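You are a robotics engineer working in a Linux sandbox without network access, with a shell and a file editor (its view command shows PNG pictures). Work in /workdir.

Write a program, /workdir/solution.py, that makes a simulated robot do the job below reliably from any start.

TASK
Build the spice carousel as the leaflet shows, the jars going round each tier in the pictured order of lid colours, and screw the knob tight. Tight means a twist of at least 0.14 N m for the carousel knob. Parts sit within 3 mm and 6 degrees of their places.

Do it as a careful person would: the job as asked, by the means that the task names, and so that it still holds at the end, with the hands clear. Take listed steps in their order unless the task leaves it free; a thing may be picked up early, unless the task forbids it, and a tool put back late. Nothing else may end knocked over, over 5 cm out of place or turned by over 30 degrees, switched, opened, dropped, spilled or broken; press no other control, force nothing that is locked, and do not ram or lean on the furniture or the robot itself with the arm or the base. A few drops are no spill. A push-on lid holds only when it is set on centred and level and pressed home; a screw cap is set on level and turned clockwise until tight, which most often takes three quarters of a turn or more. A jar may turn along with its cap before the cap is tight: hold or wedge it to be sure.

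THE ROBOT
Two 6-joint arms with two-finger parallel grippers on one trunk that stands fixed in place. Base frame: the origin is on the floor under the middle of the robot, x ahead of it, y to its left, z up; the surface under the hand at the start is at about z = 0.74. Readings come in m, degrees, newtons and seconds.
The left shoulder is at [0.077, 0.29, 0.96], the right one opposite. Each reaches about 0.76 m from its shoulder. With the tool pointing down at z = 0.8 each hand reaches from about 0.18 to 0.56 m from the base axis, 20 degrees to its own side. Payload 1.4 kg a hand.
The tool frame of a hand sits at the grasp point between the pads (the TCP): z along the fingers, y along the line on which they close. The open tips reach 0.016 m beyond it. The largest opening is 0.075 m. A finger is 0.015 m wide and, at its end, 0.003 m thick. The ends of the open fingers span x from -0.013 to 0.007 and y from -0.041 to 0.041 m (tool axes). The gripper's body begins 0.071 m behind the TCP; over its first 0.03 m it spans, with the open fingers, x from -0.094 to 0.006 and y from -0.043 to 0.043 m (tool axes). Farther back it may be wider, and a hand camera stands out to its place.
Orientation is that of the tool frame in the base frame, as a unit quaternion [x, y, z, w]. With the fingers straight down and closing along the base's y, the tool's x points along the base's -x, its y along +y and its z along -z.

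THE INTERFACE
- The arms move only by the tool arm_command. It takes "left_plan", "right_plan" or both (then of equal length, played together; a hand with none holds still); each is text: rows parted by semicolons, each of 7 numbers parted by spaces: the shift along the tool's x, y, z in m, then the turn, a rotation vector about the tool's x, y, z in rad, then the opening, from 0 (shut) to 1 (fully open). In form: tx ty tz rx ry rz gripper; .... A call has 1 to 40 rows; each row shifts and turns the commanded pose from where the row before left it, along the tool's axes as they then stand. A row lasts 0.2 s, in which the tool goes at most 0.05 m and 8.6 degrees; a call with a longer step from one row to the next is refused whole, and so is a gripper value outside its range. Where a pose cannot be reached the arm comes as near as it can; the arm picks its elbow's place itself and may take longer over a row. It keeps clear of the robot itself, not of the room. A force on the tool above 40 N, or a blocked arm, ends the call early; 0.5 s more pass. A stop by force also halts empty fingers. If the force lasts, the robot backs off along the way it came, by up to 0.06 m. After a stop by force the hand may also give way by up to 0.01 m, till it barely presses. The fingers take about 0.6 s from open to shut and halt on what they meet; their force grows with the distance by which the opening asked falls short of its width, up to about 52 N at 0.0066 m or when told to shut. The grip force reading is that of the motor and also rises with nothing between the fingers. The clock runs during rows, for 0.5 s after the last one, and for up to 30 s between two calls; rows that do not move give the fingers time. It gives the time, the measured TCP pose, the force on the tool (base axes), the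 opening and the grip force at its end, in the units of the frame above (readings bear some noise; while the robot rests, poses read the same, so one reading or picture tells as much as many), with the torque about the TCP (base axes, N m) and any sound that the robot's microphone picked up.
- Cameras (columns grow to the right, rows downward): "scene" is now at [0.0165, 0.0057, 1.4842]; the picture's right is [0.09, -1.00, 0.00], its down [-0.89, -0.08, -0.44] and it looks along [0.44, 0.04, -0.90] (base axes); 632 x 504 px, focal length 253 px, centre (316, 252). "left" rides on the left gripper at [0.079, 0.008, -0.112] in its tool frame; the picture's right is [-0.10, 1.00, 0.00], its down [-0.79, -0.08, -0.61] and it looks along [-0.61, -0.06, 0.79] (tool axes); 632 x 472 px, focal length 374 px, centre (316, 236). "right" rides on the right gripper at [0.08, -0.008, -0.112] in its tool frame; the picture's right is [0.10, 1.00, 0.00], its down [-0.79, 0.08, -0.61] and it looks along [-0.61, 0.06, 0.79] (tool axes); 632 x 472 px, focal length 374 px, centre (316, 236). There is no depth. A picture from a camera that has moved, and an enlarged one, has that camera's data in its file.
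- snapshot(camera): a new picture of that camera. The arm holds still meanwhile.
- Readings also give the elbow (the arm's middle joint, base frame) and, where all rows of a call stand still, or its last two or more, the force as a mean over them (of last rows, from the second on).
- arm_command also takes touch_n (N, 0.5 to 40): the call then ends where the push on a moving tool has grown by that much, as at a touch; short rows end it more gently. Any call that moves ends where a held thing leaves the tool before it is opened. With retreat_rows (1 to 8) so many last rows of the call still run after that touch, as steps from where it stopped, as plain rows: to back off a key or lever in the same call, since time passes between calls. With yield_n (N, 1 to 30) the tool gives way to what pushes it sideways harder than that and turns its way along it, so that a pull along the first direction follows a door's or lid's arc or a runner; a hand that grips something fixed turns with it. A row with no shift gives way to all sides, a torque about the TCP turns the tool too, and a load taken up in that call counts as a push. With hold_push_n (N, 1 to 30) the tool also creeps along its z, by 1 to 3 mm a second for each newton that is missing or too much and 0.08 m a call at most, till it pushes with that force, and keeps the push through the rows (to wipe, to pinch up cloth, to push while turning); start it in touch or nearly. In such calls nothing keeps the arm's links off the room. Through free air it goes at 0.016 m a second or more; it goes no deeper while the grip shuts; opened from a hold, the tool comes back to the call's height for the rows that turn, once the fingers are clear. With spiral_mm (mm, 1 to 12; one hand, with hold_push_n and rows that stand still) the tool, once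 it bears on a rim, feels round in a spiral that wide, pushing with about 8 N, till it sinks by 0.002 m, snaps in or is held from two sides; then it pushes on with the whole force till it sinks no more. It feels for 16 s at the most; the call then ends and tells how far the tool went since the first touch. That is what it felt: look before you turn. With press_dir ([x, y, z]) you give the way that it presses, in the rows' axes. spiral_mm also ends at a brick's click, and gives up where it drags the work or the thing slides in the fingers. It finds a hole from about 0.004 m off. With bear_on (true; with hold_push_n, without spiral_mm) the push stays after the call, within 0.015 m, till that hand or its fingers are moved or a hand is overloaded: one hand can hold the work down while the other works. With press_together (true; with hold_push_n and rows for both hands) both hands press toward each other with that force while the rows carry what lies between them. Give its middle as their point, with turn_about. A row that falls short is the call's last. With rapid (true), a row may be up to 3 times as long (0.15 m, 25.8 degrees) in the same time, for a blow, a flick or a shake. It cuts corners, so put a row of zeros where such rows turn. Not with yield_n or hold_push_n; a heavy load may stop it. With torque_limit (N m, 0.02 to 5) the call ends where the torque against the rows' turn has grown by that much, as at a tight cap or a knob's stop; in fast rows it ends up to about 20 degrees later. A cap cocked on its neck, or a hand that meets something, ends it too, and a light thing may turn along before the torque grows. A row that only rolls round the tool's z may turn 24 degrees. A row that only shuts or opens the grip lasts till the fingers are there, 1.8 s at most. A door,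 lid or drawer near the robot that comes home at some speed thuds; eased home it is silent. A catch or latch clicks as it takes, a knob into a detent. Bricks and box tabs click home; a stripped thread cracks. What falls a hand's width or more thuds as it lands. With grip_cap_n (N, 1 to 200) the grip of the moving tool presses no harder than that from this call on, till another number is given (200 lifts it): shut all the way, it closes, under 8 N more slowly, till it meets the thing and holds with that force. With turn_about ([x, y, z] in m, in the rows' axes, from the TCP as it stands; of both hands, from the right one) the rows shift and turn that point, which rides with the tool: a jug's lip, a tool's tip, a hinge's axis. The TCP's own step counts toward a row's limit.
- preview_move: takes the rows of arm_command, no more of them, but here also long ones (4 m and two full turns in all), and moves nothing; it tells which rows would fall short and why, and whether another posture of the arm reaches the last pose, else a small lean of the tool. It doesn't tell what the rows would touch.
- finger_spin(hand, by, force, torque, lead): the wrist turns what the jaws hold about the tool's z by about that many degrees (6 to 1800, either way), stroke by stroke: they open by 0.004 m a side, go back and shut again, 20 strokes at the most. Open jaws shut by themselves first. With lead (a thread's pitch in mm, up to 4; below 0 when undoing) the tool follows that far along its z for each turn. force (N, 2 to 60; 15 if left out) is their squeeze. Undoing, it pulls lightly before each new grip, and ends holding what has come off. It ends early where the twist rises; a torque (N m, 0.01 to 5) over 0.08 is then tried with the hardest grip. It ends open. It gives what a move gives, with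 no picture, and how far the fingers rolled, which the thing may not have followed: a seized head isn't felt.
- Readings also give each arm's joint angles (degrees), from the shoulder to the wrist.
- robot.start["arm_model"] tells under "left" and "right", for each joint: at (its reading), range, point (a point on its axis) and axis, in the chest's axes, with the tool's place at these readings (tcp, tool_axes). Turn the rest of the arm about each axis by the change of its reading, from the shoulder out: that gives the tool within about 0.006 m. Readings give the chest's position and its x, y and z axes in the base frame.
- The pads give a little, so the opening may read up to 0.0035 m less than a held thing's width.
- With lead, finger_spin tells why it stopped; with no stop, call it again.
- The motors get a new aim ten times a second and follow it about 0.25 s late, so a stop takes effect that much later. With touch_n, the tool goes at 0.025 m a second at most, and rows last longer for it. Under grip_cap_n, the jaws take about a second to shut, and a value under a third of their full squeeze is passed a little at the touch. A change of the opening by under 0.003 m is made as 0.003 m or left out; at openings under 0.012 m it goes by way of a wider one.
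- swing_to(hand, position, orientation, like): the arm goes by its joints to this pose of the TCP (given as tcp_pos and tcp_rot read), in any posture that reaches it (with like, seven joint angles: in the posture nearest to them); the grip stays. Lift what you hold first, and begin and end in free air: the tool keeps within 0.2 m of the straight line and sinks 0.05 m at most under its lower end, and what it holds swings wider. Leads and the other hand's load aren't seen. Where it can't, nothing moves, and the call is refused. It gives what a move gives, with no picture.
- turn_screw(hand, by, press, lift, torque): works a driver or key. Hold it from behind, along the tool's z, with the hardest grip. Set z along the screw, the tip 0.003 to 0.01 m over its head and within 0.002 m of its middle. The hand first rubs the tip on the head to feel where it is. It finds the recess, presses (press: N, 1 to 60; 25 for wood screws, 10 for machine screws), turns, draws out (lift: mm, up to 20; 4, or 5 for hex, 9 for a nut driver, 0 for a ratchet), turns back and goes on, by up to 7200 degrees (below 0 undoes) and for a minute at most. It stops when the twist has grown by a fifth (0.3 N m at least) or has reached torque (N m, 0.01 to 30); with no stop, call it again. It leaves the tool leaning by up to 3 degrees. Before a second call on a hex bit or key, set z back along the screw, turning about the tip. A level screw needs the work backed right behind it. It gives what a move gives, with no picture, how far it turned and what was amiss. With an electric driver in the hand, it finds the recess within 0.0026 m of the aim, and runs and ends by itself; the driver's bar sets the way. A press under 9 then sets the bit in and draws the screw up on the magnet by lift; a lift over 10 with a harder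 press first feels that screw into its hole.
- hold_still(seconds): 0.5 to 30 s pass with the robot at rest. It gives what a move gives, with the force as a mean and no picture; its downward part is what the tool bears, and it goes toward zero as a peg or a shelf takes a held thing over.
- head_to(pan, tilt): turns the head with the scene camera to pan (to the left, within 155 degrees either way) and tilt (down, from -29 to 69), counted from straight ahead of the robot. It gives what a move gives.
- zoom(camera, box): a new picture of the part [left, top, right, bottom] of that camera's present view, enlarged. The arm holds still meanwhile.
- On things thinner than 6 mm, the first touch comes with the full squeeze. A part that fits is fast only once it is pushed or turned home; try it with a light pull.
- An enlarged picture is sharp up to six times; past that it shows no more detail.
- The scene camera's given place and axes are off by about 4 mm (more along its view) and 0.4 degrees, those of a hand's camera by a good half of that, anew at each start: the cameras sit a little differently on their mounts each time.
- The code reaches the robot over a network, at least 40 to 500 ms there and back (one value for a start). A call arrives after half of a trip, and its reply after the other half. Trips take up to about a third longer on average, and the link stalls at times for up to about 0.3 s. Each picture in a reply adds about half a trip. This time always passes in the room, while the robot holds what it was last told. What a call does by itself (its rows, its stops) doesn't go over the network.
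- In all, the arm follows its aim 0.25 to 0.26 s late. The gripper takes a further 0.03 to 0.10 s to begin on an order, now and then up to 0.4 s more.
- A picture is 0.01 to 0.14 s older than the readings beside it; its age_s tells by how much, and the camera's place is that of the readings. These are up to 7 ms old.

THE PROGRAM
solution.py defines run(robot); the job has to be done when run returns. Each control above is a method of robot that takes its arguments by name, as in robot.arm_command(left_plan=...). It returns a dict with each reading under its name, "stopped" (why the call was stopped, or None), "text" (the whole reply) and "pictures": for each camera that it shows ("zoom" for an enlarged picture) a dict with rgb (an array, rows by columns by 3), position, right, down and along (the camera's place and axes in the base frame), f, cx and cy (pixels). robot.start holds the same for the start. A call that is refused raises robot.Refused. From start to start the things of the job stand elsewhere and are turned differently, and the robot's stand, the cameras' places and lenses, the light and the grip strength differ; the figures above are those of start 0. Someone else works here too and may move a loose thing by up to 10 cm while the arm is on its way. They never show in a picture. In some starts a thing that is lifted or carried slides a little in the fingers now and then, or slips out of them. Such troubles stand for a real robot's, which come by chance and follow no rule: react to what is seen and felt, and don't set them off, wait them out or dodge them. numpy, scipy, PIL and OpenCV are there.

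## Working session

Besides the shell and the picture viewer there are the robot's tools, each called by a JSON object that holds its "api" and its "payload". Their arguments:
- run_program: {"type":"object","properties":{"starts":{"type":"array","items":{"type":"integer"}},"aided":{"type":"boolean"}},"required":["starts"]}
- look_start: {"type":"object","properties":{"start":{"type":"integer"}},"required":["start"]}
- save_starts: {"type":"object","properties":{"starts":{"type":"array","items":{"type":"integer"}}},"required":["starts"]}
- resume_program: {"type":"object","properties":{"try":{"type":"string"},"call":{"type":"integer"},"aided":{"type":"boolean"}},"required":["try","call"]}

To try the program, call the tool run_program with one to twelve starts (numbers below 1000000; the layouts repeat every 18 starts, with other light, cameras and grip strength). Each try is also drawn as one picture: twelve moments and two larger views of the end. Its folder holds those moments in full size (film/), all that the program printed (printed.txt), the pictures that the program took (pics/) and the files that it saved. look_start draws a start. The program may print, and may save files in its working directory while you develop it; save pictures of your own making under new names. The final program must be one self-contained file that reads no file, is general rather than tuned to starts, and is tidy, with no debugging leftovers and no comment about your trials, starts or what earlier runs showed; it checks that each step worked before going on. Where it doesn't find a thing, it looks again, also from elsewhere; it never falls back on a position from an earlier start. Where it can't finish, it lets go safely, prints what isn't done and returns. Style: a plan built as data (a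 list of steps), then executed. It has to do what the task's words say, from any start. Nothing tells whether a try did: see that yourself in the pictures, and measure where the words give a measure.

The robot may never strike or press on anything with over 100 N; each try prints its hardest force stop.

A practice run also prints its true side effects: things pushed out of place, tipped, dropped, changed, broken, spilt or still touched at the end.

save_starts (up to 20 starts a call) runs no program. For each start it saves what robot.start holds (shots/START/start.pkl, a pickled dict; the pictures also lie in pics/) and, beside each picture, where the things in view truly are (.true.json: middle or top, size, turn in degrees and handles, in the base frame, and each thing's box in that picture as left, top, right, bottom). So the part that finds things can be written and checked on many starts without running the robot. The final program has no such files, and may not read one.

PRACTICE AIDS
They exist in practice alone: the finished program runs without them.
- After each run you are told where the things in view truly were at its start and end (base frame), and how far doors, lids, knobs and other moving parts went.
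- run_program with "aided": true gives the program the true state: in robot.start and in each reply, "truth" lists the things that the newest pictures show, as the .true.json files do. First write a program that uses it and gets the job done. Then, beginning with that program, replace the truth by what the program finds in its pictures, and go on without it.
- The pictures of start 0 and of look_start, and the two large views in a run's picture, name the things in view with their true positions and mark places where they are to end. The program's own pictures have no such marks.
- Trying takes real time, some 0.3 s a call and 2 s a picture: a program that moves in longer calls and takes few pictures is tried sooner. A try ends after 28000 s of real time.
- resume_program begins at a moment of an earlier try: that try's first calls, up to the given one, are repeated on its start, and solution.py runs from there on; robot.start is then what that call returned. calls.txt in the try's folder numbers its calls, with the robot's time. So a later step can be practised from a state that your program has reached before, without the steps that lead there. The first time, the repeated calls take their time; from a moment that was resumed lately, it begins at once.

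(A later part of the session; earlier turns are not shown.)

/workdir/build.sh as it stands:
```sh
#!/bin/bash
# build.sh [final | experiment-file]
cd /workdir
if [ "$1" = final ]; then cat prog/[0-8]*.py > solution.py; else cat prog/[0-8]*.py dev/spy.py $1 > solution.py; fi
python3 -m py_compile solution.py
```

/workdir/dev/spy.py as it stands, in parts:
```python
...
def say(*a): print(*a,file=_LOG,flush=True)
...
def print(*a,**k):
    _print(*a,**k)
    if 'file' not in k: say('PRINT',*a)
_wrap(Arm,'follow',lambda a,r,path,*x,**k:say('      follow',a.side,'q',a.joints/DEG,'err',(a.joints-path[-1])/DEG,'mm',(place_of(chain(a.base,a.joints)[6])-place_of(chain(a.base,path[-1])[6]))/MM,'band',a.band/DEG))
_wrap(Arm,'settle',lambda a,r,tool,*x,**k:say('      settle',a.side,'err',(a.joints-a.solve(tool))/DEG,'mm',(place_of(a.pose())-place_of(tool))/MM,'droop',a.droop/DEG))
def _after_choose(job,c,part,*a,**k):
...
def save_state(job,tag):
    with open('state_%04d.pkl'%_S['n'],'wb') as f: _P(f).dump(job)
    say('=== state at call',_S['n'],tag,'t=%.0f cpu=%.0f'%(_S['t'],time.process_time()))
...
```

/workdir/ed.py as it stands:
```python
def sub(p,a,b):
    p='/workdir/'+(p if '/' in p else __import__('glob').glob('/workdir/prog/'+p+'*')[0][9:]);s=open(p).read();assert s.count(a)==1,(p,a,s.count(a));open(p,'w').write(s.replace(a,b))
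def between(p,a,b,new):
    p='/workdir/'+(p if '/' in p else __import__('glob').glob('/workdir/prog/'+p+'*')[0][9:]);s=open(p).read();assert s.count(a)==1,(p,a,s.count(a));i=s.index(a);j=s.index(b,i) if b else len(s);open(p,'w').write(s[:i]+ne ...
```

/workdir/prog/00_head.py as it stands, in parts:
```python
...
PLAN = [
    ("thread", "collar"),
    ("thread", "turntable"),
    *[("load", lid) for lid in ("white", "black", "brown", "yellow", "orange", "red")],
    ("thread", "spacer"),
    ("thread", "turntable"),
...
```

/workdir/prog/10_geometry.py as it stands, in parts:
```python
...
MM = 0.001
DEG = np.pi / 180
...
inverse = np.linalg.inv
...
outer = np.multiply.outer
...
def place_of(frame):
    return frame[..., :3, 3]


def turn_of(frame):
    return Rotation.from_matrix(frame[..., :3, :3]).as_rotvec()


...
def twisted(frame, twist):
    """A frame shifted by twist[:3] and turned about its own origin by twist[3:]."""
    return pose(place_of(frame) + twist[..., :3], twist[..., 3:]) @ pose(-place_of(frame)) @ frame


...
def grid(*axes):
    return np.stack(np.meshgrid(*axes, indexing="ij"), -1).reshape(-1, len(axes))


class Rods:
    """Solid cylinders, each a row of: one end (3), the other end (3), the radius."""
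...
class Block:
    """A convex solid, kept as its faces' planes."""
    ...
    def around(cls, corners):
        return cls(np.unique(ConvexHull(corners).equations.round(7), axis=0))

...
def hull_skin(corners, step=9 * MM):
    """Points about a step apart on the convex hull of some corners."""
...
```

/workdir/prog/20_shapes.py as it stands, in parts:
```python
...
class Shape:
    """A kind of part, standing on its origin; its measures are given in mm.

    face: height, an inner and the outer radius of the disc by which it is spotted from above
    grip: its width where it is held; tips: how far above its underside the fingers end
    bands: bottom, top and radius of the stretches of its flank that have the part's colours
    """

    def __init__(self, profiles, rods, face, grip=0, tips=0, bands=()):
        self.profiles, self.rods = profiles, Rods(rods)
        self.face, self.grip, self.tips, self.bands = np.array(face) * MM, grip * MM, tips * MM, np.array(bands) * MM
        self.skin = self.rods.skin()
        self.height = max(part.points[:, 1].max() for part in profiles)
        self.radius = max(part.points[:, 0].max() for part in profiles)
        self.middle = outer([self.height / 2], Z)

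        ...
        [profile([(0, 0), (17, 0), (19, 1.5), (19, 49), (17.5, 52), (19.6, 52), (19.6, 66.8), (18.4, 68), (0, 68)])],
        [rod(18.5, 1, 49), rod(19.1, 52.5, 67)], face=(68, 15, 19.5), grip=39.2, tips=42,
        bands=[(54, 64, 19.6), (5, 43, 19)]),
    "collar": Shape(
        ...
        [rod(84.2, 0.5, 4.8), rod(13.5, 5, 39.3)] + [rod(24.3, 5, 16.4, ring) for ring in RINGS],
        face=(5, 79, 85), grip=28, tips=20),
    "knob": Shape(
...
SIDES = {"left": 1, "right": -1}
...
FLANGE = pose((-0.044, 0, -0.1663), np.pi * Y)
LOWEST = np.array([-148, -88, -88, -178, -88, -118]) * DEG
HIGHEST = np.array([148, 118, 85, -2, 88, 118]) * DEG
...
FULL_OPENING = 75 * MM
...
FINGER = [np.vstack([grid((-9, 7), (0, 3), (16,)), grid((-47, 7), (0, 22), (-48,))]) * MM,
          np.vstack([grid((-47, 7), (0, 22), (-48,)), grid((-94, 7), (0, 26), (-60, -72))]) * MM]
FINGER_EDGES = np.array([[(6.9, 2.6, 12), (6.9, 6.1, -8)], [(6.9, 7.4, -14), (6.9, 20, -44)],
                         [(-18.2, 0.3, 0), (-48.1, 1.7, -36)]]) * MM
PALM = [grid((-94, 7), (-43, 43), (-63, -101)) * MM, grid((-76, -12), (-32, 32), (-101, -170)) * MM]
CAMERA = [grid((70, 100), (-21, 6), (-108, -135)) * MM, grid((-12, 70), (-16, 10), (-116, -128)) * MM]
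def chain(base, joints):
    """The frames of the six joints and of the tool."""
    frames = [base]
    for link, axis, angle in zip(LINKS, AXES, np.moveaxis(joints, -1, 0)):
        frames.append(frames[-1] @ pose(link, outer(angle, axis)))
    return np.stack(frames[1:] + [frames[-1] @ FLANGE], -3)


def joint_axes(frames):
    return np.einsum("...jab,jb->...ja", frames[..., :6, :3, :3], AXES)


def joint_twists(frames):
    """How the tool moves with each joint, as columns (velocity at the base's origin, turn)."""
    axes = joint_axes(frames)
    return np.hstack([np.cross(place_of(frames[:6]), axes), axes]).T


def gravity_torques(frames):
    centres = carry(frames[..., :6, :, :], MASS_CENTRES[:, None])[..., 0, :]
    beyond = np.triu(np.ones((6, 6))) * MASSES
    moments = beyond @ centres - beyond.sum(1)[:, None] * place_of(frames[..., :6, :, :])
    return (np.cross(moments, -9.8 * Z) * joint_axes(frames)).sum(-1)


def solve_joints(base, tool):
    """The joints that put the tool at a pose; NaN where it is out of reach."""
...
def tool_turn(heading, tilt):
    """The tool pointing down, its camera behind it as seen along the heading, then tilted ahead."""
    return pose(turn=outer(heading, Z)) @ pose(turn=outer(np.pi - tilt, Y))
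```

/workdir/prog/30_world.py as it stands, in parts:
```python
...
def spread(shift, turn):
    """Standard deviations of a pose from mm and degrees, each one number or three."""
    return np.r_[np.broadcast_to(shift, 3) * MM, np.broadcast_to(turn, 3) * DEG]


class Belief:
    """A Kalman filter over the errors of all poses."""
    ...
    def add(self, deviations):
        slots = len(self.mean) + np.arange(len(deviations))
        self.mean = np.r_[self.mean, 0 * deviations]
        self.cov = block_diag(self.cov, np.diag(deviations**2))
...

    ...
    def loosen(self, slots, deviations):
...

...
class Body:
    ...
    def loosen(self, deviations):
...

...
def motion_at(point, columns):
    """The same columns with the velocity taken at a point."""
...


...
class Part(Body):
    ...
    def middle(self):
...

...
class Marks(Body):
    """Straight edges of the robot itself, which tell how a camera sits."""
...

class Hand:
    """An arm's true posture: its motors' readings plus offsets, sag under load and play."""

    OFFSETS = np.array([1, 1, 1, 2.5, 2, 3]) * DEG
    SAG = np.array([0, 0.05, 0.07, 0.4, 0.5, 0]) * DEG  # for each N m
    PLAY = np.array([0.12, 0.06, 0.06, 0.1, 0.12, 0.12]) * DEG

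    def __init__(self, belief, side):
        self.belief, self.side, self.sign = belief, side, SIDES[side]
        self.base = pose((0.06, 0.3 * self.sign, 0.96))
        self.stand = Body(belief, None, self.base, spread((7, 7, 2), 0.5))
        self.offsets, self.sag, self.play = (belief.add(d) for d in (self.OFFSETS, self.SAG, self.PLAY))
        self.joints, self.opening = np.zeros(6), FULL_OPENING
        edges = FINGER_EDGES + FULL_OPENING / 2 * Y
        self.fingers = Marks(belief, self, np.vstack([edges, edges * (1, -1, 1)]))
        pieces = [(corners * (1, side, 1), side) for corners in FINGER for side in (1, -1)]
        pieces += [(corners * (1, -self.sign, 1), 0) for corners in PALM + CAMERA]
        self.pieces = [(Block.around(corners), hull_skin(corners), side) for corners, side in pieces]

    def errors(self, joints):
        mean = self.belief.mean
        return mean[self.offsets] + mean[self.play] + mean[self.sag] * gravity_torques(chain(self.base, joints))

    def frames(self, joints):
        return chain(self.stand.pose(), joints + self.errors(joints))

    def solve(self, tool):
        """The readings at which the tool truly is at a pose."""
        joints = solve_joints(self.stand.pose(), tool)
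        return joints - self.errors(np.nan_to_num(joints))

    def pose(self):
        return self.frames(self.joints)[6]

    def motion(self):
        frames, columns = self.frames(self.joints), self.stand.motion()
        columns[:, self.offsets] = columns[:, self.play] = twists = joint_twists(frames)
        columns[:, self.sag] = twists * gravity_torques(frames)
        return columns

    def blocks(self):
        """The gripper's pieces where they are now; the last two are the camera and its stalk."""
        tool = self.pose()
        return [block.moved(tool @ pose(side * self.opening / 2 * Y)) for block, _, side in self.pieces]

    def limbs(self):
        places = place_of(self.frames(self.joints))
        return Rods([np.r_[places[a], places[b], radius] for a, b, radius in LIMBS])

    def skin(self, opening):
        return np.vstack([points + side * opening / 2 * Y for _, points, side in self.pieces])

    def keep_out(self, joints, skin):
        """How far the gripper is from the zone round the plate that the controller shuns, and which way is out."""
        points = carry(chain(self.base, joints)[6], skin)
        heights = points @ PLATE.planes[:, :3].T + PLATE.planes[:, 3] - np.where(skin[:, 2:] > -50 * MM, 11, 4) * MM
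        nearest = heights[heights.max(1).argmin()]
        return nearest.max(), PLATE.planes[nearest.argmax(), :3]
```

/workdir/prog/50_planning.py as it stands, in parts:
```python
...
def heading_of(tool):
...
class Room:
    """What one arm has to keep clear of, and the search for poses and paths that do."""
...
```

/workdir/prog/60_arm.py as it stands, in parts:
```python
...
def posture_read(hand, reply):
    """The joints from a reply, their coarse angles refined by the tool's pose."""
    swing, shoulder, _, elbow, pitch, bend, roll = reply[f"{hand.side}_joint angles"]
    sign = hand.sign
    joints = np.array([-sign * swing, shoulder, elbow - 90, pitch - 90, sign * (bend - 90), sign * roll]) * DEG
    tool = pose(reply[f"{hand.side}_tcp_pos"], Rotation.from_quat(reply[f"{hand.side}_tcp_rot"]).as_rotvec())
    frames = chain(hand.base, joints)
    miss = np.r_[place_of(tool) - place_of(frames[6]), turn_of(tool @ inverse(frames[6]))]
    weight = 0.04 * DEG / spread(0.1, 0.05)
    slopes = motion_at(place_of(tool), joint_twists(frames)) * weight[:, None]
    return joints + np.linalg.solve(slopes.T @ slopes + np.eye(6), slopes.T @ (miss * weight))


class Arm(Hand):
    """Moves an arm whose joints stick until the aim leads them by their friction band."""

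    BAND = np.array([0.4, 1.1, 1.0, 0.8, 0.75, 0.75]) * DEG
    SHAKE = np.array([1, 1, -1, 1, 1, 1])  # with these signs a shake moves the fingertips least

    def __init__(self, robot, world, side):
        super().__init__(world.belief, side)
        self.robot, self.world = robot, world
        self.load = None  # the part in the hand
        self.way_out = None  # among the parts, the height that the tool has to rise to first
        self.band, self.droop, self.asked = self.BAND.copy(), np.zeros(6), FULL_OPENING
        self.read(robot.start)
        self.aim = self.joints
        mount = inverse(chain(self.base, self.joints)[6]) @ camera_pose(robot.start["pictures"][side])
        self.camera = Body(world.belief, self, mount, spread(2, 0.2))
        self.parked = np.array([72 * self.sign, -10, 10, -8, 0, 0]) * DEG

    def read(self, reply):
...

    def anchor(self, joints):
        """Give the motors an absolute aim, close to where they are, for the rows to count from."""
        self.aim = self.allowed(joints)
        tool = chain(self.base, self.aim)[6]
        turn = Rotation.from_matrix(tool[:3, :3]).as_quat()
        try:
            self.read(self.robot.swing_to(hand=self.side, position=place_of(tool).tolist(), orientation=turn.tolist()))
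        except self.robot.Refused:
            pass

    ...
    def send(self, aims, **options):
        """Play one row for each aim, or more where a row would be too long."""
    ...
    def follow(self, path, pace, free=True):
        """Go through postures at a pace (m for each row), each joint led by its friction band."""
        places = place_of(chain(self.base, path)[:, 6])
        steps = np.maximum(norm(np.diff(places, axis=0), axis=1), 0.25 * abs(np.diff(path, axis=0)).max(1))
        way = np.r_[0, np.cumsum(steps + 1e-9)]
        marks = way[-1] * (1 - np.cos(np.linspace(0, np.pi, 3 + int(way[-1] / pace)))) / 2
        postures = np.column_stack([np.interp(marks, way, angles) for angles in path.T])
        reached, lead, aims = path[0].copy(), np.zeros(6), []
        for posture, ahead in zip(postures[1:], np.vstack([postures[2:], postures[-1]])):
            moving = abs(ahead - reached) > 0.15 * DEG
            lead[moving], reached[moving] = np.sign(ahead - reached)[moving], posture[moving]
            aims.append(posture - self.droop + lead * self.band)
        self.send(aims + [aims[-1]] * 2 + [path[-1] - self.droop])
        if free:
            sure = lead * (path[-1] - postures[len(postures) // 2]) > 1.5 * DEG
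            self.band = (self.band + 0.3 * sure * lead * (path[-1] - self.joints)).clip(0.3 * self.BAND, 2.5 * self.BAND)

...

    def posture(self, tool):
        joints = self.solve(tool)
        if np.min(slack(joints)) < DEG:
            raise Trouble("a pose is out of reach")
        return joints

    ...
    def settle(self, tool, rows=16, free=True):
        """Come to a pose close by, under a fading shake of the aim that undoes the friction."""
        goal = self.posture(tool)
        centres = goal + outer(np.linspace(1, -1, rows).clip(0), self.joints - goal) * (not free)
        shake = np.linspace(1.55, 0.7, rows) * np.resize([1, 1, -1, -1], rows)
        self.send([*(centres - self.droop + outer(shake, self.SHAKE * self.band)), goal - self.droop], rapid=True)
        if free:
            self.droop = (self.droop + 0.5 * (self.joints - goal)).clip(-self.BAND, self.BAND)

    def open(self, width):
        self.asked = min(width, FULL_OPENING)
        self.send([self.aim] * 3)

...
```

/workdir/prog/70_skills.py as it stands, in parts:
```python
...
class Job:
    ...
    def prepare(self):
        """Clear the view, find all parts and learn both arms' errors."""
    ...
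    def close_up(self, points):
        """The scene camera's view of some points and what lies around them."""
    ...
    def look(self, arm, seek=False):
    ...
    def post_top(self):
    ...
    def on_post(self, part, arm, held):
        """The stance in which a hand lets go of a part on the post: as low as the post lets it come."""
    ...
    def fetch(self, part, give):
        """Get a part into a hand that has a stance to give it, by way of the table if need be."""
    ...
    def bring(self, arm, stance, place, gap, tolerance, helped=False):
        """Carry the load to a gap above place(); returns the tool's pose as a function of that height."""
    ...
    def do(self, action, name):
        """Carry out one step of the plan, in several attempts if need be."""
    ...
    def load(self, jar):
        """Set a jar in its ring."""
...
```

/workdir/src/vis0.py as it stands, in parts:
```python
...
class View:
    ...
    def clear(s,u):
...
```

View /workdir/start0/pics/000_scene.png

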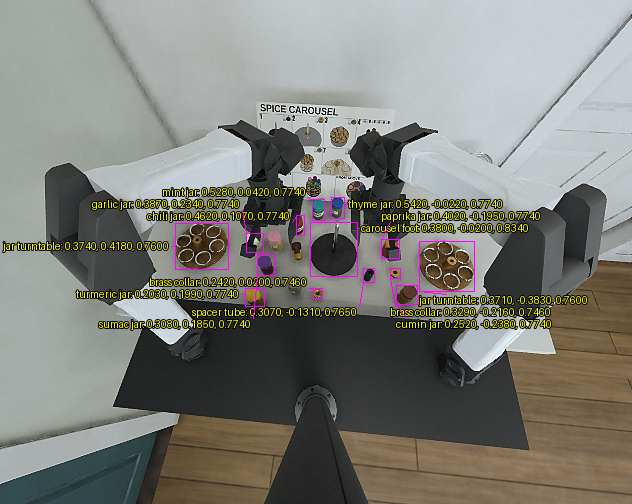

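```bash
cd /workdir; cp -r prog prog_v017; cat > /tmp/e1.py <<'EOF'
from ed import *
between('20','def joint_twists','def gravity_torques','''def joint_twists(frames, point):
    """How the tool moves with each joint, as columns (velocity at a point, turn)."""
    axes = joint_axes(frames)
    return np.concatenate([np.cross(axes, point - place_of(frames[..., :6, :, :])), axes], -1).swapaxes(-1, -2)


''')
between('30','class Hand:','    def blocks(self):','''class Hand:
    """An arm's true posture: its motors' readings plus offsets, sag under load and play.

    Its stand is a little off, too, which tells less and less as the arm stretches.
    """

    STAND = spread((14, 9, 3), 0.7)
    OFFSETS = np.array([1, 1, 1, 2.5, 2, 3]) * DEG
    SAG = np.array([0, 0.05, 0.07, 0.4, 0.5, 0]) * DEG  # for each N m
    PLAY = np.array([0.12, 0.06, 0.06, 0.1, 0.12, 0.12]) * DEG
    STAND_LIMIT = 7.7 * DEG  # the most that the stand's error amounts to in any joint

    def __init__(self, belief, side):
        self.belief, self.side, self.sign = belief, side, SIDES[side]
        self.base = pose((0.06, 0.3 * self.sign, 0.96))
        self.slots = belief.add(np.r_[self.STAND, self.OFFSETS, self.SAG, self.PLAY])
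        self.stand, self.offsets, _, self.play = np.split(self.slots, 4)
        self.joints, self.opening = np.zeros(6), FULL_OPENING
        edges = FINGER_EDGES + FULL_OPENING / 2 * Y
        self.fingers = Marks(belief, self, np.vstack([edges, edges * (1, -1, 1)]))
        pieces = [(corners * (1, side, 1), side) for corners in FINGER for side in (1, -1)]
        pieces += [(corners * (1, -self.sign, 1), 0) for corners in PALM + CAMERA]
        self.pieces = [(Block.around(corners), hull_skin(corners), side) for corners, side in pieces]
        self.latest = (None, None)

    def errors(self, joints, change=0):
        """The true base at some readings, and what has to be added to these."""
        stand, offsets, sag, play = np.split(self.belief.mean[self.slots] + change, 4, -1)
        offsets = offsets + play + sag * gravity_torques(chain(self.base, joints))
        slopes = joint_twists(chain(self.base, joints + offsets), place_of(self.base))
        amount = abs(inverse(slopes) @ stand[..., None]).max(-2)
        return twisted(self.base, stand / np.maximum(amount / self.STAND_LIMIT, 1)), offsets

    def frames(self, joints, change=0):
        base, offsets = self.errors(joints, change)
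        return chain(base, joints + offsets)

    def solve(self, tool):
        """The readings at which the tool truly is at a pose."""
        base, offsets = twisted(self.base, self.belief.mean[self.stand]), self.belief.mean[self.offsets]
        for _ in range(3):
            base, offsets = self.errors(np.nan_to_num(solve_joints(base, tool) - offsets), 0)
        return solve_joints(base, tool) - offsets

    def tools(self):
        """The tool's pose, and then the same with each of the arm's errors changed a little."""
        key = np.r_[self.joints, self.belief.mean[self.slots]].tobytes()
        if key != self.latest[0]:
            self.latest = key, self.frames(self.joints, 1e-6 * np.eye(25, 24, -1))[:, 6]
        return self.latest[1]

    def pose(self):
        return self.tools()[0]

    def motion(self):
        columns, steps = np.zeros((6, len(self.belief.mean))), self.tools()[1:] @ inverse(self.pose())
        columns[:, self.slots] = np.c_[place_of(steps), turn_of(steps)].T / 1e-6
        return columns

''')
sub('30','''            base, offsets = self.errors(np.nan_to_num(solve_joints(base, tool) - offsets), 0)
''','''            base, offsets = self.errors(np.nan_to_num(solve_joints(base, tool) - offsets))
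''')
sub('60','slopes = motion_at(place_of(tool), joint_twists(frames)) * weight[:, None]','slopes = joint_twists(frames, place_of(tool)) * weight[:, None]')
EOF
python3 /tmp/e1.py; cat lib.py; cat > t41.py <<'EOF'
exec(open('rec.py').read())
b=Belief();h=Hand(b,'right');b.mean[h.stand]=np.r_[.024,.005,0,0,-.01,-.015];b.mean[h.offsets]=np.array([.5,.3,-.5,5,1,2])*DEG
for x in np.arange(.40,.66,.015):
    T=pose((x,-.05,.82))@tool_turn(0.3,.2);t=time.time();q=h.solve(T);dt=time.time()-t
    if np.isnan(q).any(): print(x,'nan');continue
    t=time.time();F=h.frames(q)[6];d2=time.time()-t
    print('%.3f'%x,q/DEG,(place_of(F)-place_of(T))/MM,(place_of(h.errors(q)[0])-place_of(h.base))/MM,'%.1f %.1fms'%(dt*1e3,d2*1e3))
EOF
python3 t41.py
```

```text
import glob,os
os.environ['OPENBLAS_NUM_THREADS']='1'
for _f in sorted(glob.glob('/workdir/prog/[0-8]*.py')): exec(compile(open(_f).read(),_f,'exec'))
import pickle,time,sys
from PIL import Image
np.set_printoptions(precision=3,suppress=True,linewidth=170)
def overlay(v,parts,sc=1,grades={}):
    im=(np.clip(v.image*.62,0,1)**.8*255).astype(np.uint8)
    if sc!=1: im=cv2.resize(im,None,fx=sc,fy=sc,interpolation=cv2.INTER_CUBIC)
    for p in parts:
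        u,n,s=v.edges([p],np.zeros(6))
        for x in u: cv2.circle(im,tuple(((x+.5)*sc*16-8).astype(int)),14,(0,255,0) if grades.get(p,1)>SEEN else (255,0,255),-1,cv2.LINE_AA,4)
        if len(u): cv2.putText(im,p.name+(' %.2f'%grades[p] if p in grades else ''),tuple((u.max(0)*sc).astype(int)),0,.45,(0,0,255),1)
    return im
0.400 [ 37.624  34.767   6.264 -56.153  -4.566 -21.771] [0. 0. 0.] [24.  5.  0.] 1.2 0.3ms
0.415 [ 36.39   37.143   2.29  -54.628  -4.344 -20.555] [0. 0. 0.] [24.  5.  0.] 0.9 0.3ms
0.430 [ 35.131  39.814  -2.298 -52.799  -4.138 -19.35 ] [-0.001  0.    -0.   ] [22.938  4.779  0.   ] 0.9 0.3ms
0.445 [ 33.896  42.744  -7.448 -50.673  -3.945 -18.187] [-0.004  0.    -0.001] [21.283  4.434  0.   ] 0.9 0.3ms
0.460 [ 32.722  45.9   -13.103 -48.265  -3.763 -17.09 ] [-0.009  0.    -0.001] [19.503  4.063  0.   ] 0.8 0.4ms
0.475 [ 31.6    49.366 -19.432 -45.49   -3.593 -16.052] [-0.016  0.001 -0.002] [17.537  3.653  0.   ] 0.8 0.3ms
0.490 [ 30.521  53.289 -26.734 -42.199  -3.433 -15.064] [-0.032  0.001 -0.005] [15.283  3.184  0.   ] 0.9 0.3ms
0.505 [ 29.468  57.978 -35.642 -38.076  -3.285 -14.118] [-0.07   0.004 -0.01 ] [12.534  2.611  0.   ] 0.8 0.3ms
0.520 [ 28.402  64.388 -48.106 -32.135  -3.15  -13.195] [-0.226  0.014 -0.035] [8.667 1.806 0.   ] 0.8 0.3ms
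0.535 [ 28.64   63.957 -46.627 -32.876  -2.92  -12.928] [-18.052   1.079  -2.786] [9.122 1.901 0.   ] 0.8 0.3ms
0.5500000000000002 nan
0.5650000000000002 nan
0.5800000000000002 nan
0.5950000000000002 nan
0.6100000000000002 nan
0.6250000000000002 nan
0.6400000000000002 nan
0.6550000000000002 nan
```

```bash
cd /workdir; cat > /tmp/e2.py <<'EOF'
from ed import *
between('30','    def solve(self, tool):','    def tools(self):','''    def solve(self, tool):
        """The readings at which the tool truly is at a pose; NaN where it is out of reach."""
        mean = self.belief.mean
        joints = solve_joints(twisted(self.base, mean[self.stand]), tool) - mean[self.offsets]
        for _ in range(3):
            base, offsets = self.errors(np.nan_to_num(joints))
            joints = np.where(np.isnan(joints), np.nan, solve_joints(base, tool) - offsets)
        return joints

''')
sub('20','LOWEST = np.array([-148, -88, -88, -178, -88, -118]) * DEG','LOWEST = np.array([-148, -88, -64, -178, -88, -118]) * DEG  # the elbow is kept from stretching fully')
sub('20','''    grip: its width where it is held; tips: how far above its underside the fingers end
''','''    grip: its width where it is held; tips: how far above its underside the fingers end; weight: in N
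''')
sub('20','''face, grip=0, tips=0, bands=()):
        self.profiles, self.rods = profiles, Rods(rods)
''','''face, grip=0, tips=0, weight=0.4, bands=()):
        self.profiles, self.rods, self.weight = profiles, Rods(rods), weight
''')
sub('20','''grip=39.2, tips=42,
''','''grip=39.2, tips=42, weight=0.95,
''')
sub('20','face=(5, 79, 85), grip=28, tips=20)','face=(5, 79, 85), grip=28, tips=20, weight=1.7)')
sub('60','''    BAND = np.array([0.4, 1.1, 1.0, 0.8, 0.75, 0.75]) * DEG
''','''    BAND = np.array([0.5, 0.35, 0.5, 0.85, 0.75, 0.87]) * DEG
    BAND_GROWTH = np.array([0, 0.125, 0.11, 0.35, 1, 0]) * DEG  # for each N m that the joint bears
    SOFTNESS = np.repeat([0.72, 5.7], 3) * DEG  # for each N m
''')
sub('60','''        self.band, self.droop, self.asked = self.BAND.copy(), np.zeros(6), FULL_OPENING
''','''        self.friction = np.ones(6)  # of this arm, relative to the usual
        self.bias, self.asked = np.zeros(6), FULL_OPENING
''')
sub('60','''    def anchor(self, joints):''','''    def band(self, joints):
        return self.friction * (self.BAND + self.BAND_GROWTH * abs(gravity_torques(chain(self.base, joints))))

    def droop(self, joints):
        """How far beyond their aim the joints come to rest under the arm's and the load's weight."""
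        frames, weight = chain(self.base, joints), self.load.shape.weight if self.load else 0
        lift = joint_twists(frames, place_of(frames[..., 6:, :, :]))[..., 2, :]
        return self.bias + self.SOFTNESS * (0.04 * gravity_torques(frames) - weight * lift)

    def anchor(self, joints):''')
between('60','        reached, lead, aims = path[0]','    def posture(self, tool):','''        reached, lead, aims = path[0].copy(), np.zeros(6), postures - self.droop(postures)
        for i in range(1, len(postures)):
            ahead = postures[min(i + 1, len(postures) - 1)]
            moving = abs(ahead - reached) > 0.15 * DEG
            lead[moving], reached[moving] = np.sign(ahead - reached)[moving], postures[i, moving]
            aims[i] += lead * self.band(postures[i])
        self.send([*aims[1:], aims[-1], aims[-1], path[-1] - self.droop(path[-1])])
        if free:
            sure = lead * (path[-1] - postures[len(postures) // 2]) > 1.5 * DEG
            lag = lead * (path[-1] - self.joints) / self.band(path[-1])
            self.friction = (self.friction * (1 + 0.15 * sure * lag.clip(-1, 1))).clip(0.5, 1.8)

    def travel(self, goal):
        """Go to a posture by a way that is clear."""
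        path = Room(self.world, self, max(self.opening, self.asked), self.load).path(goal)
        self.bias = np.zeros(6)
        self.belief.loosen(self.offsets, self.PLAY / 3)
        self.follow(path, 0.03)
        self.anchor(self.aim)

''')
between('60','        goal = self.posture(tool)\n        centres','    def open(self, width):','''        goal = self.posture(tool)
        band, droop = self.band(goal), self.droop(goal)
        centres = goal + outer(np.linspace(1, -1, rows).clip(0), self.joints - goal) * (not free)
        shake = np.linspace(1.55, 0.7, rows) * np.resize([1, 1, -1, -1], rows)
        self.send([*(centres - droop + outer(shake, self.SHAKE * band)), goal - droop], rapid=True)
        if free:
            self.bias = (self.bias + 0.5 * (self.joints - goal)).clip(-band / 3, band / 3)

''')
EOF
python3 /tmp/e2.py; python3 t41.py | tail -12; sed -i "s|'band',a.band/DEG|'fric',a.friction|; s|'droop',a.droop/DEG|'bias',a.bias/DEG|" dev/spy.py; cat ed.py; cat t31.py; ls start0/pics shots | head -30; ls pics | head -50
```

```text
0.490 [ 30.521  53.289 -26.734 -42.199  -3.433 -15.064] [-0.032  0.001 -0.005] [15.283  3.184  0.   ] 0.9 0.3ms
0.505 [ 29.468  57.978 -35.642 -38.076  -3.285 -14.118] [-0.07   0.004 -0.01 ] [12.534  2.611  0.   ] 0.9 0.3ms
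0.520 [ 28.402  64.388 -48.106 -32.135  -3.15  -13.195] [-0.226  0.014 -0.035] [8.667 1.806 0.   ] 0.9 0.3ms
0.5350000000000001 nan
0.5500000000000002 nan
0.5650000000000002 nan
0.5800000000000002 nan
0.5950000000000002 nan
0.6100000000000002 nan
0.6250000000000002 nan
0.6400000000000002 nan
0.6550000000000002 nan
def sub(p,a,b):
    p='/workdir/'+(p if '/' in p else __import__('glob').glob('/workdir/prog/'+p+'*')[0][9:]);s=open(p).read();assert s.count(a)==1,(p,a,s.count(a));open(p,'w').write(s.replace(a,b))
def between(p,a,b,new):
    p='/workdir/'+(p if '/' in p else __import__('glob').glob('/workdir/prog/'+p+'*')[0][9:]);s=open(p).read();assert s.count(a)==1,(p,a,s.count(a));i=s.index(a);j=s.index(b,i) if b else len(s);open(p,'w').write(s[:i]+new+s[j:])
exec(open('t17.py').read().split("if __name__")[0])
job=make(17);w=job.world;p=job.part('knob');a=job.arms[1]
for q in w.parts: q.known=q is p
job.spots=np.array([[.38,-.35,TABLE]])
for r in (.2,.25,.3,.35,.4,.45):
    row=[]
    for d in range(0,181,15):
        p.attach(None,pose((.06+r,-.3,TABLE),d*DEG*Z)@p.shape.lying(),ON_TABLE)
        job.arms=[a];c=_c(job,p,lambda a,h:job.on_table(p,a,h));row.append('%.1f/%3.0f'%(c.cost,np.arcsin(-c.stance.tool[2,0])/DEG) if c else ' none  ')
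    print(r,*row)
def why(k,name,upto,ai):
    job=make(k);w=job.world
    for action,n in PLAN[:upto]: job.do(action,n)
    p=job.part(name);a=job.arms[ai];out=[]
    for cost,tools in grips(p):
        room=Room(w,a,p.shape.width(inverse(tools[0])@p.pose())+2*SPARE,but=[p])
        for T in tools:
            J=a.solve(raised(T,LIFTS[:2]));s=slack(J).min()
            if s>-10*DEG:
                g=np.min([room.clearance(j,True) for j in J],0);ko=min(a.keep_out(j,room.gripper)[0] for j in J)
                sk=carry(T,room.skin);d=room.distance(sk);i=d.argmin()
                out.append((min(g.min()/MM,s/DEG),'tilt %3.0f head %4.0f slack %4.1f j%d gap %5.1f under %5.1f keep %5.1f skin %5.1f at %s tool %s'%(np.arcsin(-T[2,0])/DEG,heading_of(T)/DEG,s/DEG,np.minimum(J-LOWEST,HIGHEST-J).min(0).argmin(),*(g/MM),ko/MM,d[i]/MM,sk[i].round(3),(room.skin[i]/MM).round())))
    print(k,name);[print('  ',o[1]) for o in sorted(out,reverse=True)[:6]]
why(1,'knob',11,1);why(2,'orange',6,1);why(2,'orange',0,1)
shots:
0
1
10
11
12
13
14
15
16
17
2
25
27
3
4
43
45
5
6
7
8
9

start0/pics:
000_left.json
000_left.png
000_right.json
000_right.png
000_scene.json
m.jpg
```

```bash
cd /workdir; grep -n "SOFTNESS\|STAND_LIMIT\|weight=" prog/*.py | head; python3 - <<'EOF'
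import json,glob
d=json.load(open(glob.glob('shots/3/pics/*scene.true.json')[0]));d=d['things'] if isinstance(d,dict) else d
for t in d:
    if 'knob' in t['name'] or 'foot' in t['name']: print(t)
EOF
ls runs/017_start0 | head -20; ls runs/002_start1/pics | head -20
```

```text
prog/20_shapes.py:46:    def __init__(self, profiles, rods, face, grip=0, tips=0, weight=0.4, bands=()):
prog/20_shapes.py:93:        [rod(18.5, 1, 49), rod(19.1, 52.5, 67)], face=(68, 15, 19.5), grip=39.2, tips=42, weight=0.95,
prog/20_shapes.py:110:        face=(5, 79, 85), grip=28, tips=20, weight=1.7),
prog/30_world.py:134:    STAND_LIMIT = 7.7 * DEG  # the most that the stand's error amounts to in any joint
prog/30_world.py:155:        return twisted(self.base, stand / np.maximum(amount / self.STAND_LIMIT, 1)), offsets
prog/60_arm.py:22:    SOFTNESS = np.repeat([0.72, 5.7], 3) * DEG  # for each N m
prog/60_arm.py:49:        return self.bias + self.SOFTNESS * (0.04 * gravity_torques(frames) - weight * lift)
{'name': 'carousel foot', 'centre': [0.416, -0.057, 0.834], 'size': [0.152, 0.152, 0.187], 'yaw': -90.0, 'tilt': 0, 'foot_top_z': [0.74, 0.927], 'box': [293, 221, 338, 274]}
calls.txt
dev.txt
film
film.png
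meas.pkl
ov_0015s.jpg
ov_0018.jpg
ov_0021.jpg
ov_0026.jpg
ov_0029.jpg
ov_0034.jpg
ov_0035.jpg
ov_0037.jpg
ov_0040.jpg
ov_0043.jpg
ov_0045.jpg
ov_0046.jpg
ov_0048.jpg
ov_0049.jpg
ov_0051.jpg
000_left.json
000_left.png
000_right.json
000_right.png
000_scene.json
000_scene.png
```

```bash
cd /workdir; cat > dev/x5.py <<'EOF'
def tell(job,tag):
    knob=[p for p in job.world.parts if p.name=='knob'][0]
    job.close_up(job.post_top()+grid((-.09,.09),(-.09,.09),(-.19,.06)))
    T=_S['truth'];T=T['things'] if isinstance(T,dict) else T
    say('TELL',tag,*[{k:v for k,v in t.items() if k not in('box','size')} for t in T if 'knob' in t['name'] or 'foot' in t['name']],'belief',knob.middle()[0]/MM)
def experiment(robot):
    job = Job(robot)
    job.prepare()
    for action, name in PLAN[:2]+PLAN[8:11]:
        job.do(action,name)
    save_state(job,'stack')
    part=job.part('knob')
    arm, stance = job.fetch(part, lambda arm, held: job.on_post(part, arm, held))
    say('stance tilt',np.arcsin(-stance.tool[2,0])/DEG,'head',heading_of(stance.tool)/DEG)
    over = job.bring(arm, stance, job.post_top, 4 * MM, 1.3 * MM, helped=True)
    save_state(job,'above')
    tell(job,'above')
    arm.settle(over(-10 * MM), rows=24, free=False)
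    tell(job,'down')
    job.look(arm)
    save_state(job,'down')
EOF
./build.sh dev/x5.py
```

```text
(no output)
```

{"api": "run_program", "payload": {"starts": [5,0], "aided": true}}

```text
start 5: the program ran to its end; ended at 363 s after 177 calls; force stops 0; side effects: sc knob is still touched; picture: runs/018_start5/film.png
truly, at the start (base frame, m): carousel foot middle [0.416, 0.042, 0.834], turned -94.0 degrees; jar turntable middle [0.43, 0.39, 0.76], turned -90.0 degrees; brass collar middle [0.269, 0.121, 0.746], turned -101.0 degrees; jar turntable middle [0.398, -0.421, 0.76], turned 146.0 degrees; brass collar middle [0.376, 0.177, 0.746], turned 70.0 degrees; spacer tube middle [0.27, 0.302, 0.765], turned -108.0 degrees; chili jar middle [0.294, 0.387, 0.774], turned -166.0 degrees; paprika jar middle [0.521, -0.116, 0.774], turned -142.0 degrees; turmeric jar middle [0.416, -0.11, 0.774], turned -176.0 degrees; cumin jar middle [0.511, -0.199, 0.774], turned 129.0 degrees; pepper jar middle [0.578, -0.308, 0.774], turned 95.0 degrees; garlic jar middle [0.588, 0.237, 0.774], turned 60.0 degrees; oregano jar middle [0.259, -0.214, 0.774], turned -27.0 degrees; mint jar middle [0.453, 0.206, 0.774], turned -1.0 degrees; thyme jar middle [0.261, 0.047, 0.774], turned -10.0 degrees; sumac jar middle [0.286, 0.244, 0.774], turned -11.0 degrees
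truly, at the end (base frame, m): carousel foot middle [0.416, 0.042, 0.834], turned -94.0 degrees; jar turntable middle [0.416, 0.042, 0.79], turned -152.0 degrees; brass collar middle [0.417, 0.042, 0.906], turned -41.0 degrees; jar turntable middle [0.417, 0.042, 0.88], turned -150.0 degrees; chili jar middle [0.294, 0.387, 0.774], turned -166.0 degrees; paprika jar middle [0.521, -0.116, 0.774], turned -142.0 degrees; turmeric jar middle [0.416, -0.11, 0.774], turned -176.0 degrees; cumin jar middle [0.511, -0.199, 0.774], turned 129.0 degrees; pepper jar middle [0.578, -0.308, 0.774], turned 95.0 degrees; garlic jar middle [0.588, 0.237, 0.774], turned 60.0 degrees; oregano jar middle [0.259, -0.214, 0.774], turned -27.0 degrees; mint jar middle [0.453, 0.206, 0.774], turned -1.0 degrees; thyme jar middle [0.261, 0.047, 0.774], turned -10.0 degrees; sumac jar middle [0.286, 0.244, 0.774], turned -11.0 degrees; ginger jar middle [0.585, 0.343, 0.774], turned -78.0 degrees; sage jar middle [0.377, -0.179, 0.774], turned -48.0 degrees
calls 177 t 362.4 cpu 41

start 0: the program ran to its end; ended at 301 s after 139 calls; force stops 0; side effects: none; picture: runs/018_start0/film.png
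truly, at the start (base frame, m): carousel foot middle [0.38, -0.02, 0.834], turned -90.0 degrees; jar turntable middle [0.374, 0.418, 0.76], turned 56.0 degrees; brass collar middle [0.242, 0.02, 0.746], turned 66.0 degrees; jar turntable middle [0.371, -0.383, 0.76], turned -89.0 degrees; brass collar middle [0.329, -0.216, 0.746], turned -115.0 degrees; spacer tube middle [0.307, -0.131, 0.765], turned 77.0 degrees; chili jar middle [0.462, 0.107, 0.774], turned -83.0 degrees; paprika jar middle [0.402, -0.195, 0.774], turned -13.0 degrees; turmeric jar middle [0.203, 0.199, 0.774], turned -167.0 degrees; cumin jar middle [0.252, -0.238, 0.774], turned 90.0 degrees; pepper jar middle [0.549, -0.243, 0.774], turned 37.0 degrees; garlic jar middle [0.387, 0.234, 0.774], turned -83.0 degrees; oregano jar middle [0.5, -0.166, 0.774], turned 14.0 degrees; mint jar middle [0.528, 0.042, 0.774], turned -103.0 degrees; thyme jar middle [0.542, -0.022, 0.774], turned -164.0 degrees; sumac jar middle [0.308, 0.185, 0.774], turned 95.0 degrees
truly, at the end (base frame, m): carousel foot middle [0.38, -0.02, 0.834], turned -90.0 degrees; jar turntable middle [0.38, -0.02, 0.88], turned -1.0 degrees; jar turntable middle [0.379, -0.02, 0.79], turned -31.0 degrees; brass collar middle [0.38, -0.02, 0.906], turned -103.0 degrees; chili jar middle [0.462, 0.107, 0.774], turned -83.0 degrees; paprika jar middle [0.402, -0.195, 0.774], turned -13.0 degrees; turmeric jar middle [0.203, 0.199, 0.774], turned -167.0 degrees; cumin jar middle [0.252, -0.238, 0.774], turned 90.0 degrees; pepper jar middle [0.549, -0.243, 0.774], turned 37.0 degrees; garlic jar middle [0.387, 0.234, 0.774], turned -83.0 degrees; oregano jar middle [0.5, -0.166, 0.774], turned 14.0 degrees; mint jar middle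 [0.528, 0.042, 0.774], turned -103.0 degrees; thyme jar middle [0.542, -0.022, 0.774], turned -164.0 degrees; sumac jar middle [0.308, 0.185, 0.774], turned 95.0 degrees; ginger jar middle [0.395, 0.169, 0.774], turned -151.0 degrees; sage jar middle [0.251, 0.088, 0.774], turned -166.0 degrees
<run_path>.Trouble: no grip brings the knob part to its place
calls 139 t 300.7 cpu 35
```

```bash
cd /workdir; grep -n "choice\|PRINT\|===\|TELL\|stance\|belief-truth" runs/018_start5/dev.txt | cut -c1-330 | tail -32; echo; grep -n "choice\|PRINT\|===" runs/018_start0/dev.txt | cut -c1-200; grep "search found" runs/018_start0/dev.txt | grep -o "('knob[^)]*)"
```

```text
220:      belief-truth foot [ 0.47  4.02 -0.19] tilt 0.0/0 [0.416, 0.042, 0.834] -94.0 collar [0.15 3.22 0.  ] tilt 0.0/0 [0.269, 0.121, 0.746] -101.0
224:      belief-truth foot [ 0.04  6.7  -0.17] tilt 0.0/0 [0.416, 0.042, 0.834] -94.0 collar [ 0.29  3.43 -0.02] tilt 0.0/0 [0.269, 0.121, 0.746] -101.0
229:      belief-truth foot [ 0.17  5.11 -0.17] tilt 0.0/0 [0.416, 0.042, 0.834] -94.0 collar [-0.54  5.29  0.93] tilt 1.6/0 [0.269, 0.121, 0.833] -101.0
234:      belief-truth foot [ 0.25  4.74 -0.18] tilt 0.0/0 [0.416, 0.042, 0.834] -94.0 collar [-0.6   4.81  1.12] tilt 0.2/2 [0.416, 0.041, 0.958] -42.0
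238:      belief-truth foot [ 0.31  4.69 -0.18] tilt 0.0/0 [0.416, 0.042, 0.834] -94.0 collar [-0.66  5.06  1.41] tilt 0.3/1 [0.417, 0.041, 0.938] -41.0
240:      belief-truth foot [ 0.46  4.24 -0.19] tilt 0.0/0 [0.416, 0.042, 0.834] -94.0 collar [0.13 4.07 0.59] tilt 0.3/1 [0.417, 0.041, 0.938] -41.0
244:      belief-truth foot [ 0.46  4.24 -0.19] tilt 0.0/0 [0.416, 0.042, 0.834] -94.0 collar [-0.41  4.09  0.62] tilt 0.3/1 [0.417, 0.043, 0.936] -41.0
246:      belief-truth foot [ 0.45  4.2  -0.19] tilt 0.0/0 [0.416, 0.042, 0.834] -94.0 collar [-0.54  4.33  1.1 ] tilt 0.1/1 [0.417, 0.043, 0.936] -41.0
255:      belief-truth foot [ 0.49  4.07 -0.19] tilt 0.0/0 [0.416, 0.042, 0.834] -94.0 collar [-0.4   4.05  0.46] tilt 0.0/0 [0.417, 0.042, 0.906] -41.0
256:=== state at call 147 stack t=309 cpu=36
257:   choice knob left cost 0.86 tilt 40 head -79 lift 90
262:      belief-truth foot [ 0.08  4.24 -0.18] tilt 0.0/0 [0.416, 0.042, 0.834] -94.0
264:      belief-truth foot [ 0.41  4.15 -0.18] tilt 0.0/0 [0.416, 0.042, 0.834] -94.0
268:      belief-truth foot [ 0.35  4.17 -0.14] tilt 0.0/0 [0.416, 0.042, 0.834] -94.0
272:      belief-truth foot [ 0.27  4.19 -0.11] tilt 0.0/0 [0.416, 0.042, 0.834] -94.0
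277:      belief-truth foot [ 0.18  4.2  -0.11] tilt 0.0/0 [0.416, 0.042, 0.834] -94.0
278:stance tilt -45.956308218343075 head 80.11303724605486
283:      belief-truth foot [ 0.23  4.23 -0.12] tilt 0.0/0 [0.416, 0.042, 0.834] -94.0
287:      belief-truth foot [ 0.26  4.24 -0.12] tilt 0.0/0 [0.416, 0.042, 0.834] -94.0
289:      belief-truth foot [ 0.3   4.2  -0.12] tilt 0.0/0 [0.416, 0.042, 0.834] -94.0
293:      belief-truth foot [ 0.31  4.21 -0.12] tilt 0.0/0 [0.416, 0.042, 0.834] -94.0
295:      belief-truth foot [ 0.31  4.18 -0.12] tilt 0.0/0 [0.416, 0.042, 0.834] -94.0
299:      belief-truth foot [ 0.31  4.18 -0.12] tilt 0.0/0 [0.416, 0.042, 0.834] -94.0
301:      belief-truth foot [ 0.31  4.16 -0.12] tilt 0.0/0 [0.416, 0.042, 0.834] -94.0
305:      belief-truth foot [ 0.31  4.16 -0.12] tilt 0.0/0 [0.416, 0.042, 0.834] -94.0
307:      belief-truth foot [ 0.3   4.16 -0.12] tilt 0.0/0 [0.416, 0.042, 0.834] -94.0
308:=== state at call 173 above t=356 cpu=41
309:TELL above {'name': 'carousel foot', 'centre': [0.416, 0.042, 0.834], 'yaw': -94.0, 'tilt': 0, 'foot_top_z': [0.74, 0.927]} belief [415.88  46.08 957.42]
312:TELL down {'name': 'carousel foot', 'centre': [0.416, 0.042, 0.834], 'yaw': -94.0, 'tilt': 0, 'foot_top_z': [0.74, 0.927]} belief [415.84  44.81 950.  ]
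314:      belief-truth foot [ 0.31  4.16 -0.12] tilt 0.0/0 [0.416, 0.042, 0.834] -94.0
315:=== state at call 177 down t=362 cpu=41
316:PRINT calls 177 t 362.4 cpu 41

33:=== state at call 29 ('thread', 'collar') t=63 cpu=12
34:   choice collar left cost 0.46 tilt 20 head -100 lift 90
76:=== state at call 52 ('thread', 'turntable') t=119 cpu=18
77:   choice turntable right cost 0.27 tilt 20 head -19 lift 90
117:=== state at call 74 ('thread', 'spacer') t=167 cpu=22
118:   choice spacer right cost 0.17 tilt 20 head 50 lift 90
157:=== state at call 95 ('thread', 'turntable') t=207 cpu=26
158:   choice turntable left cost 0.18 tilt 25 head 16 lift 90
198:=== state at call 117 ('thread', 'collar') t=254 cpu=29
199:   choice collar right cost 0.13 tilt 20 head 30 lift 90
239:=== state at call 139 stack t=301 cpu=34
240:   choice knob None
241:   choice knob None
253:PRINT <run_path>.Trouble: no grip brings the knob part to its place
254:PRINT calls 139 t 300.7 cpu 35
('knob', [350.0, 92.0], 'lying')
```

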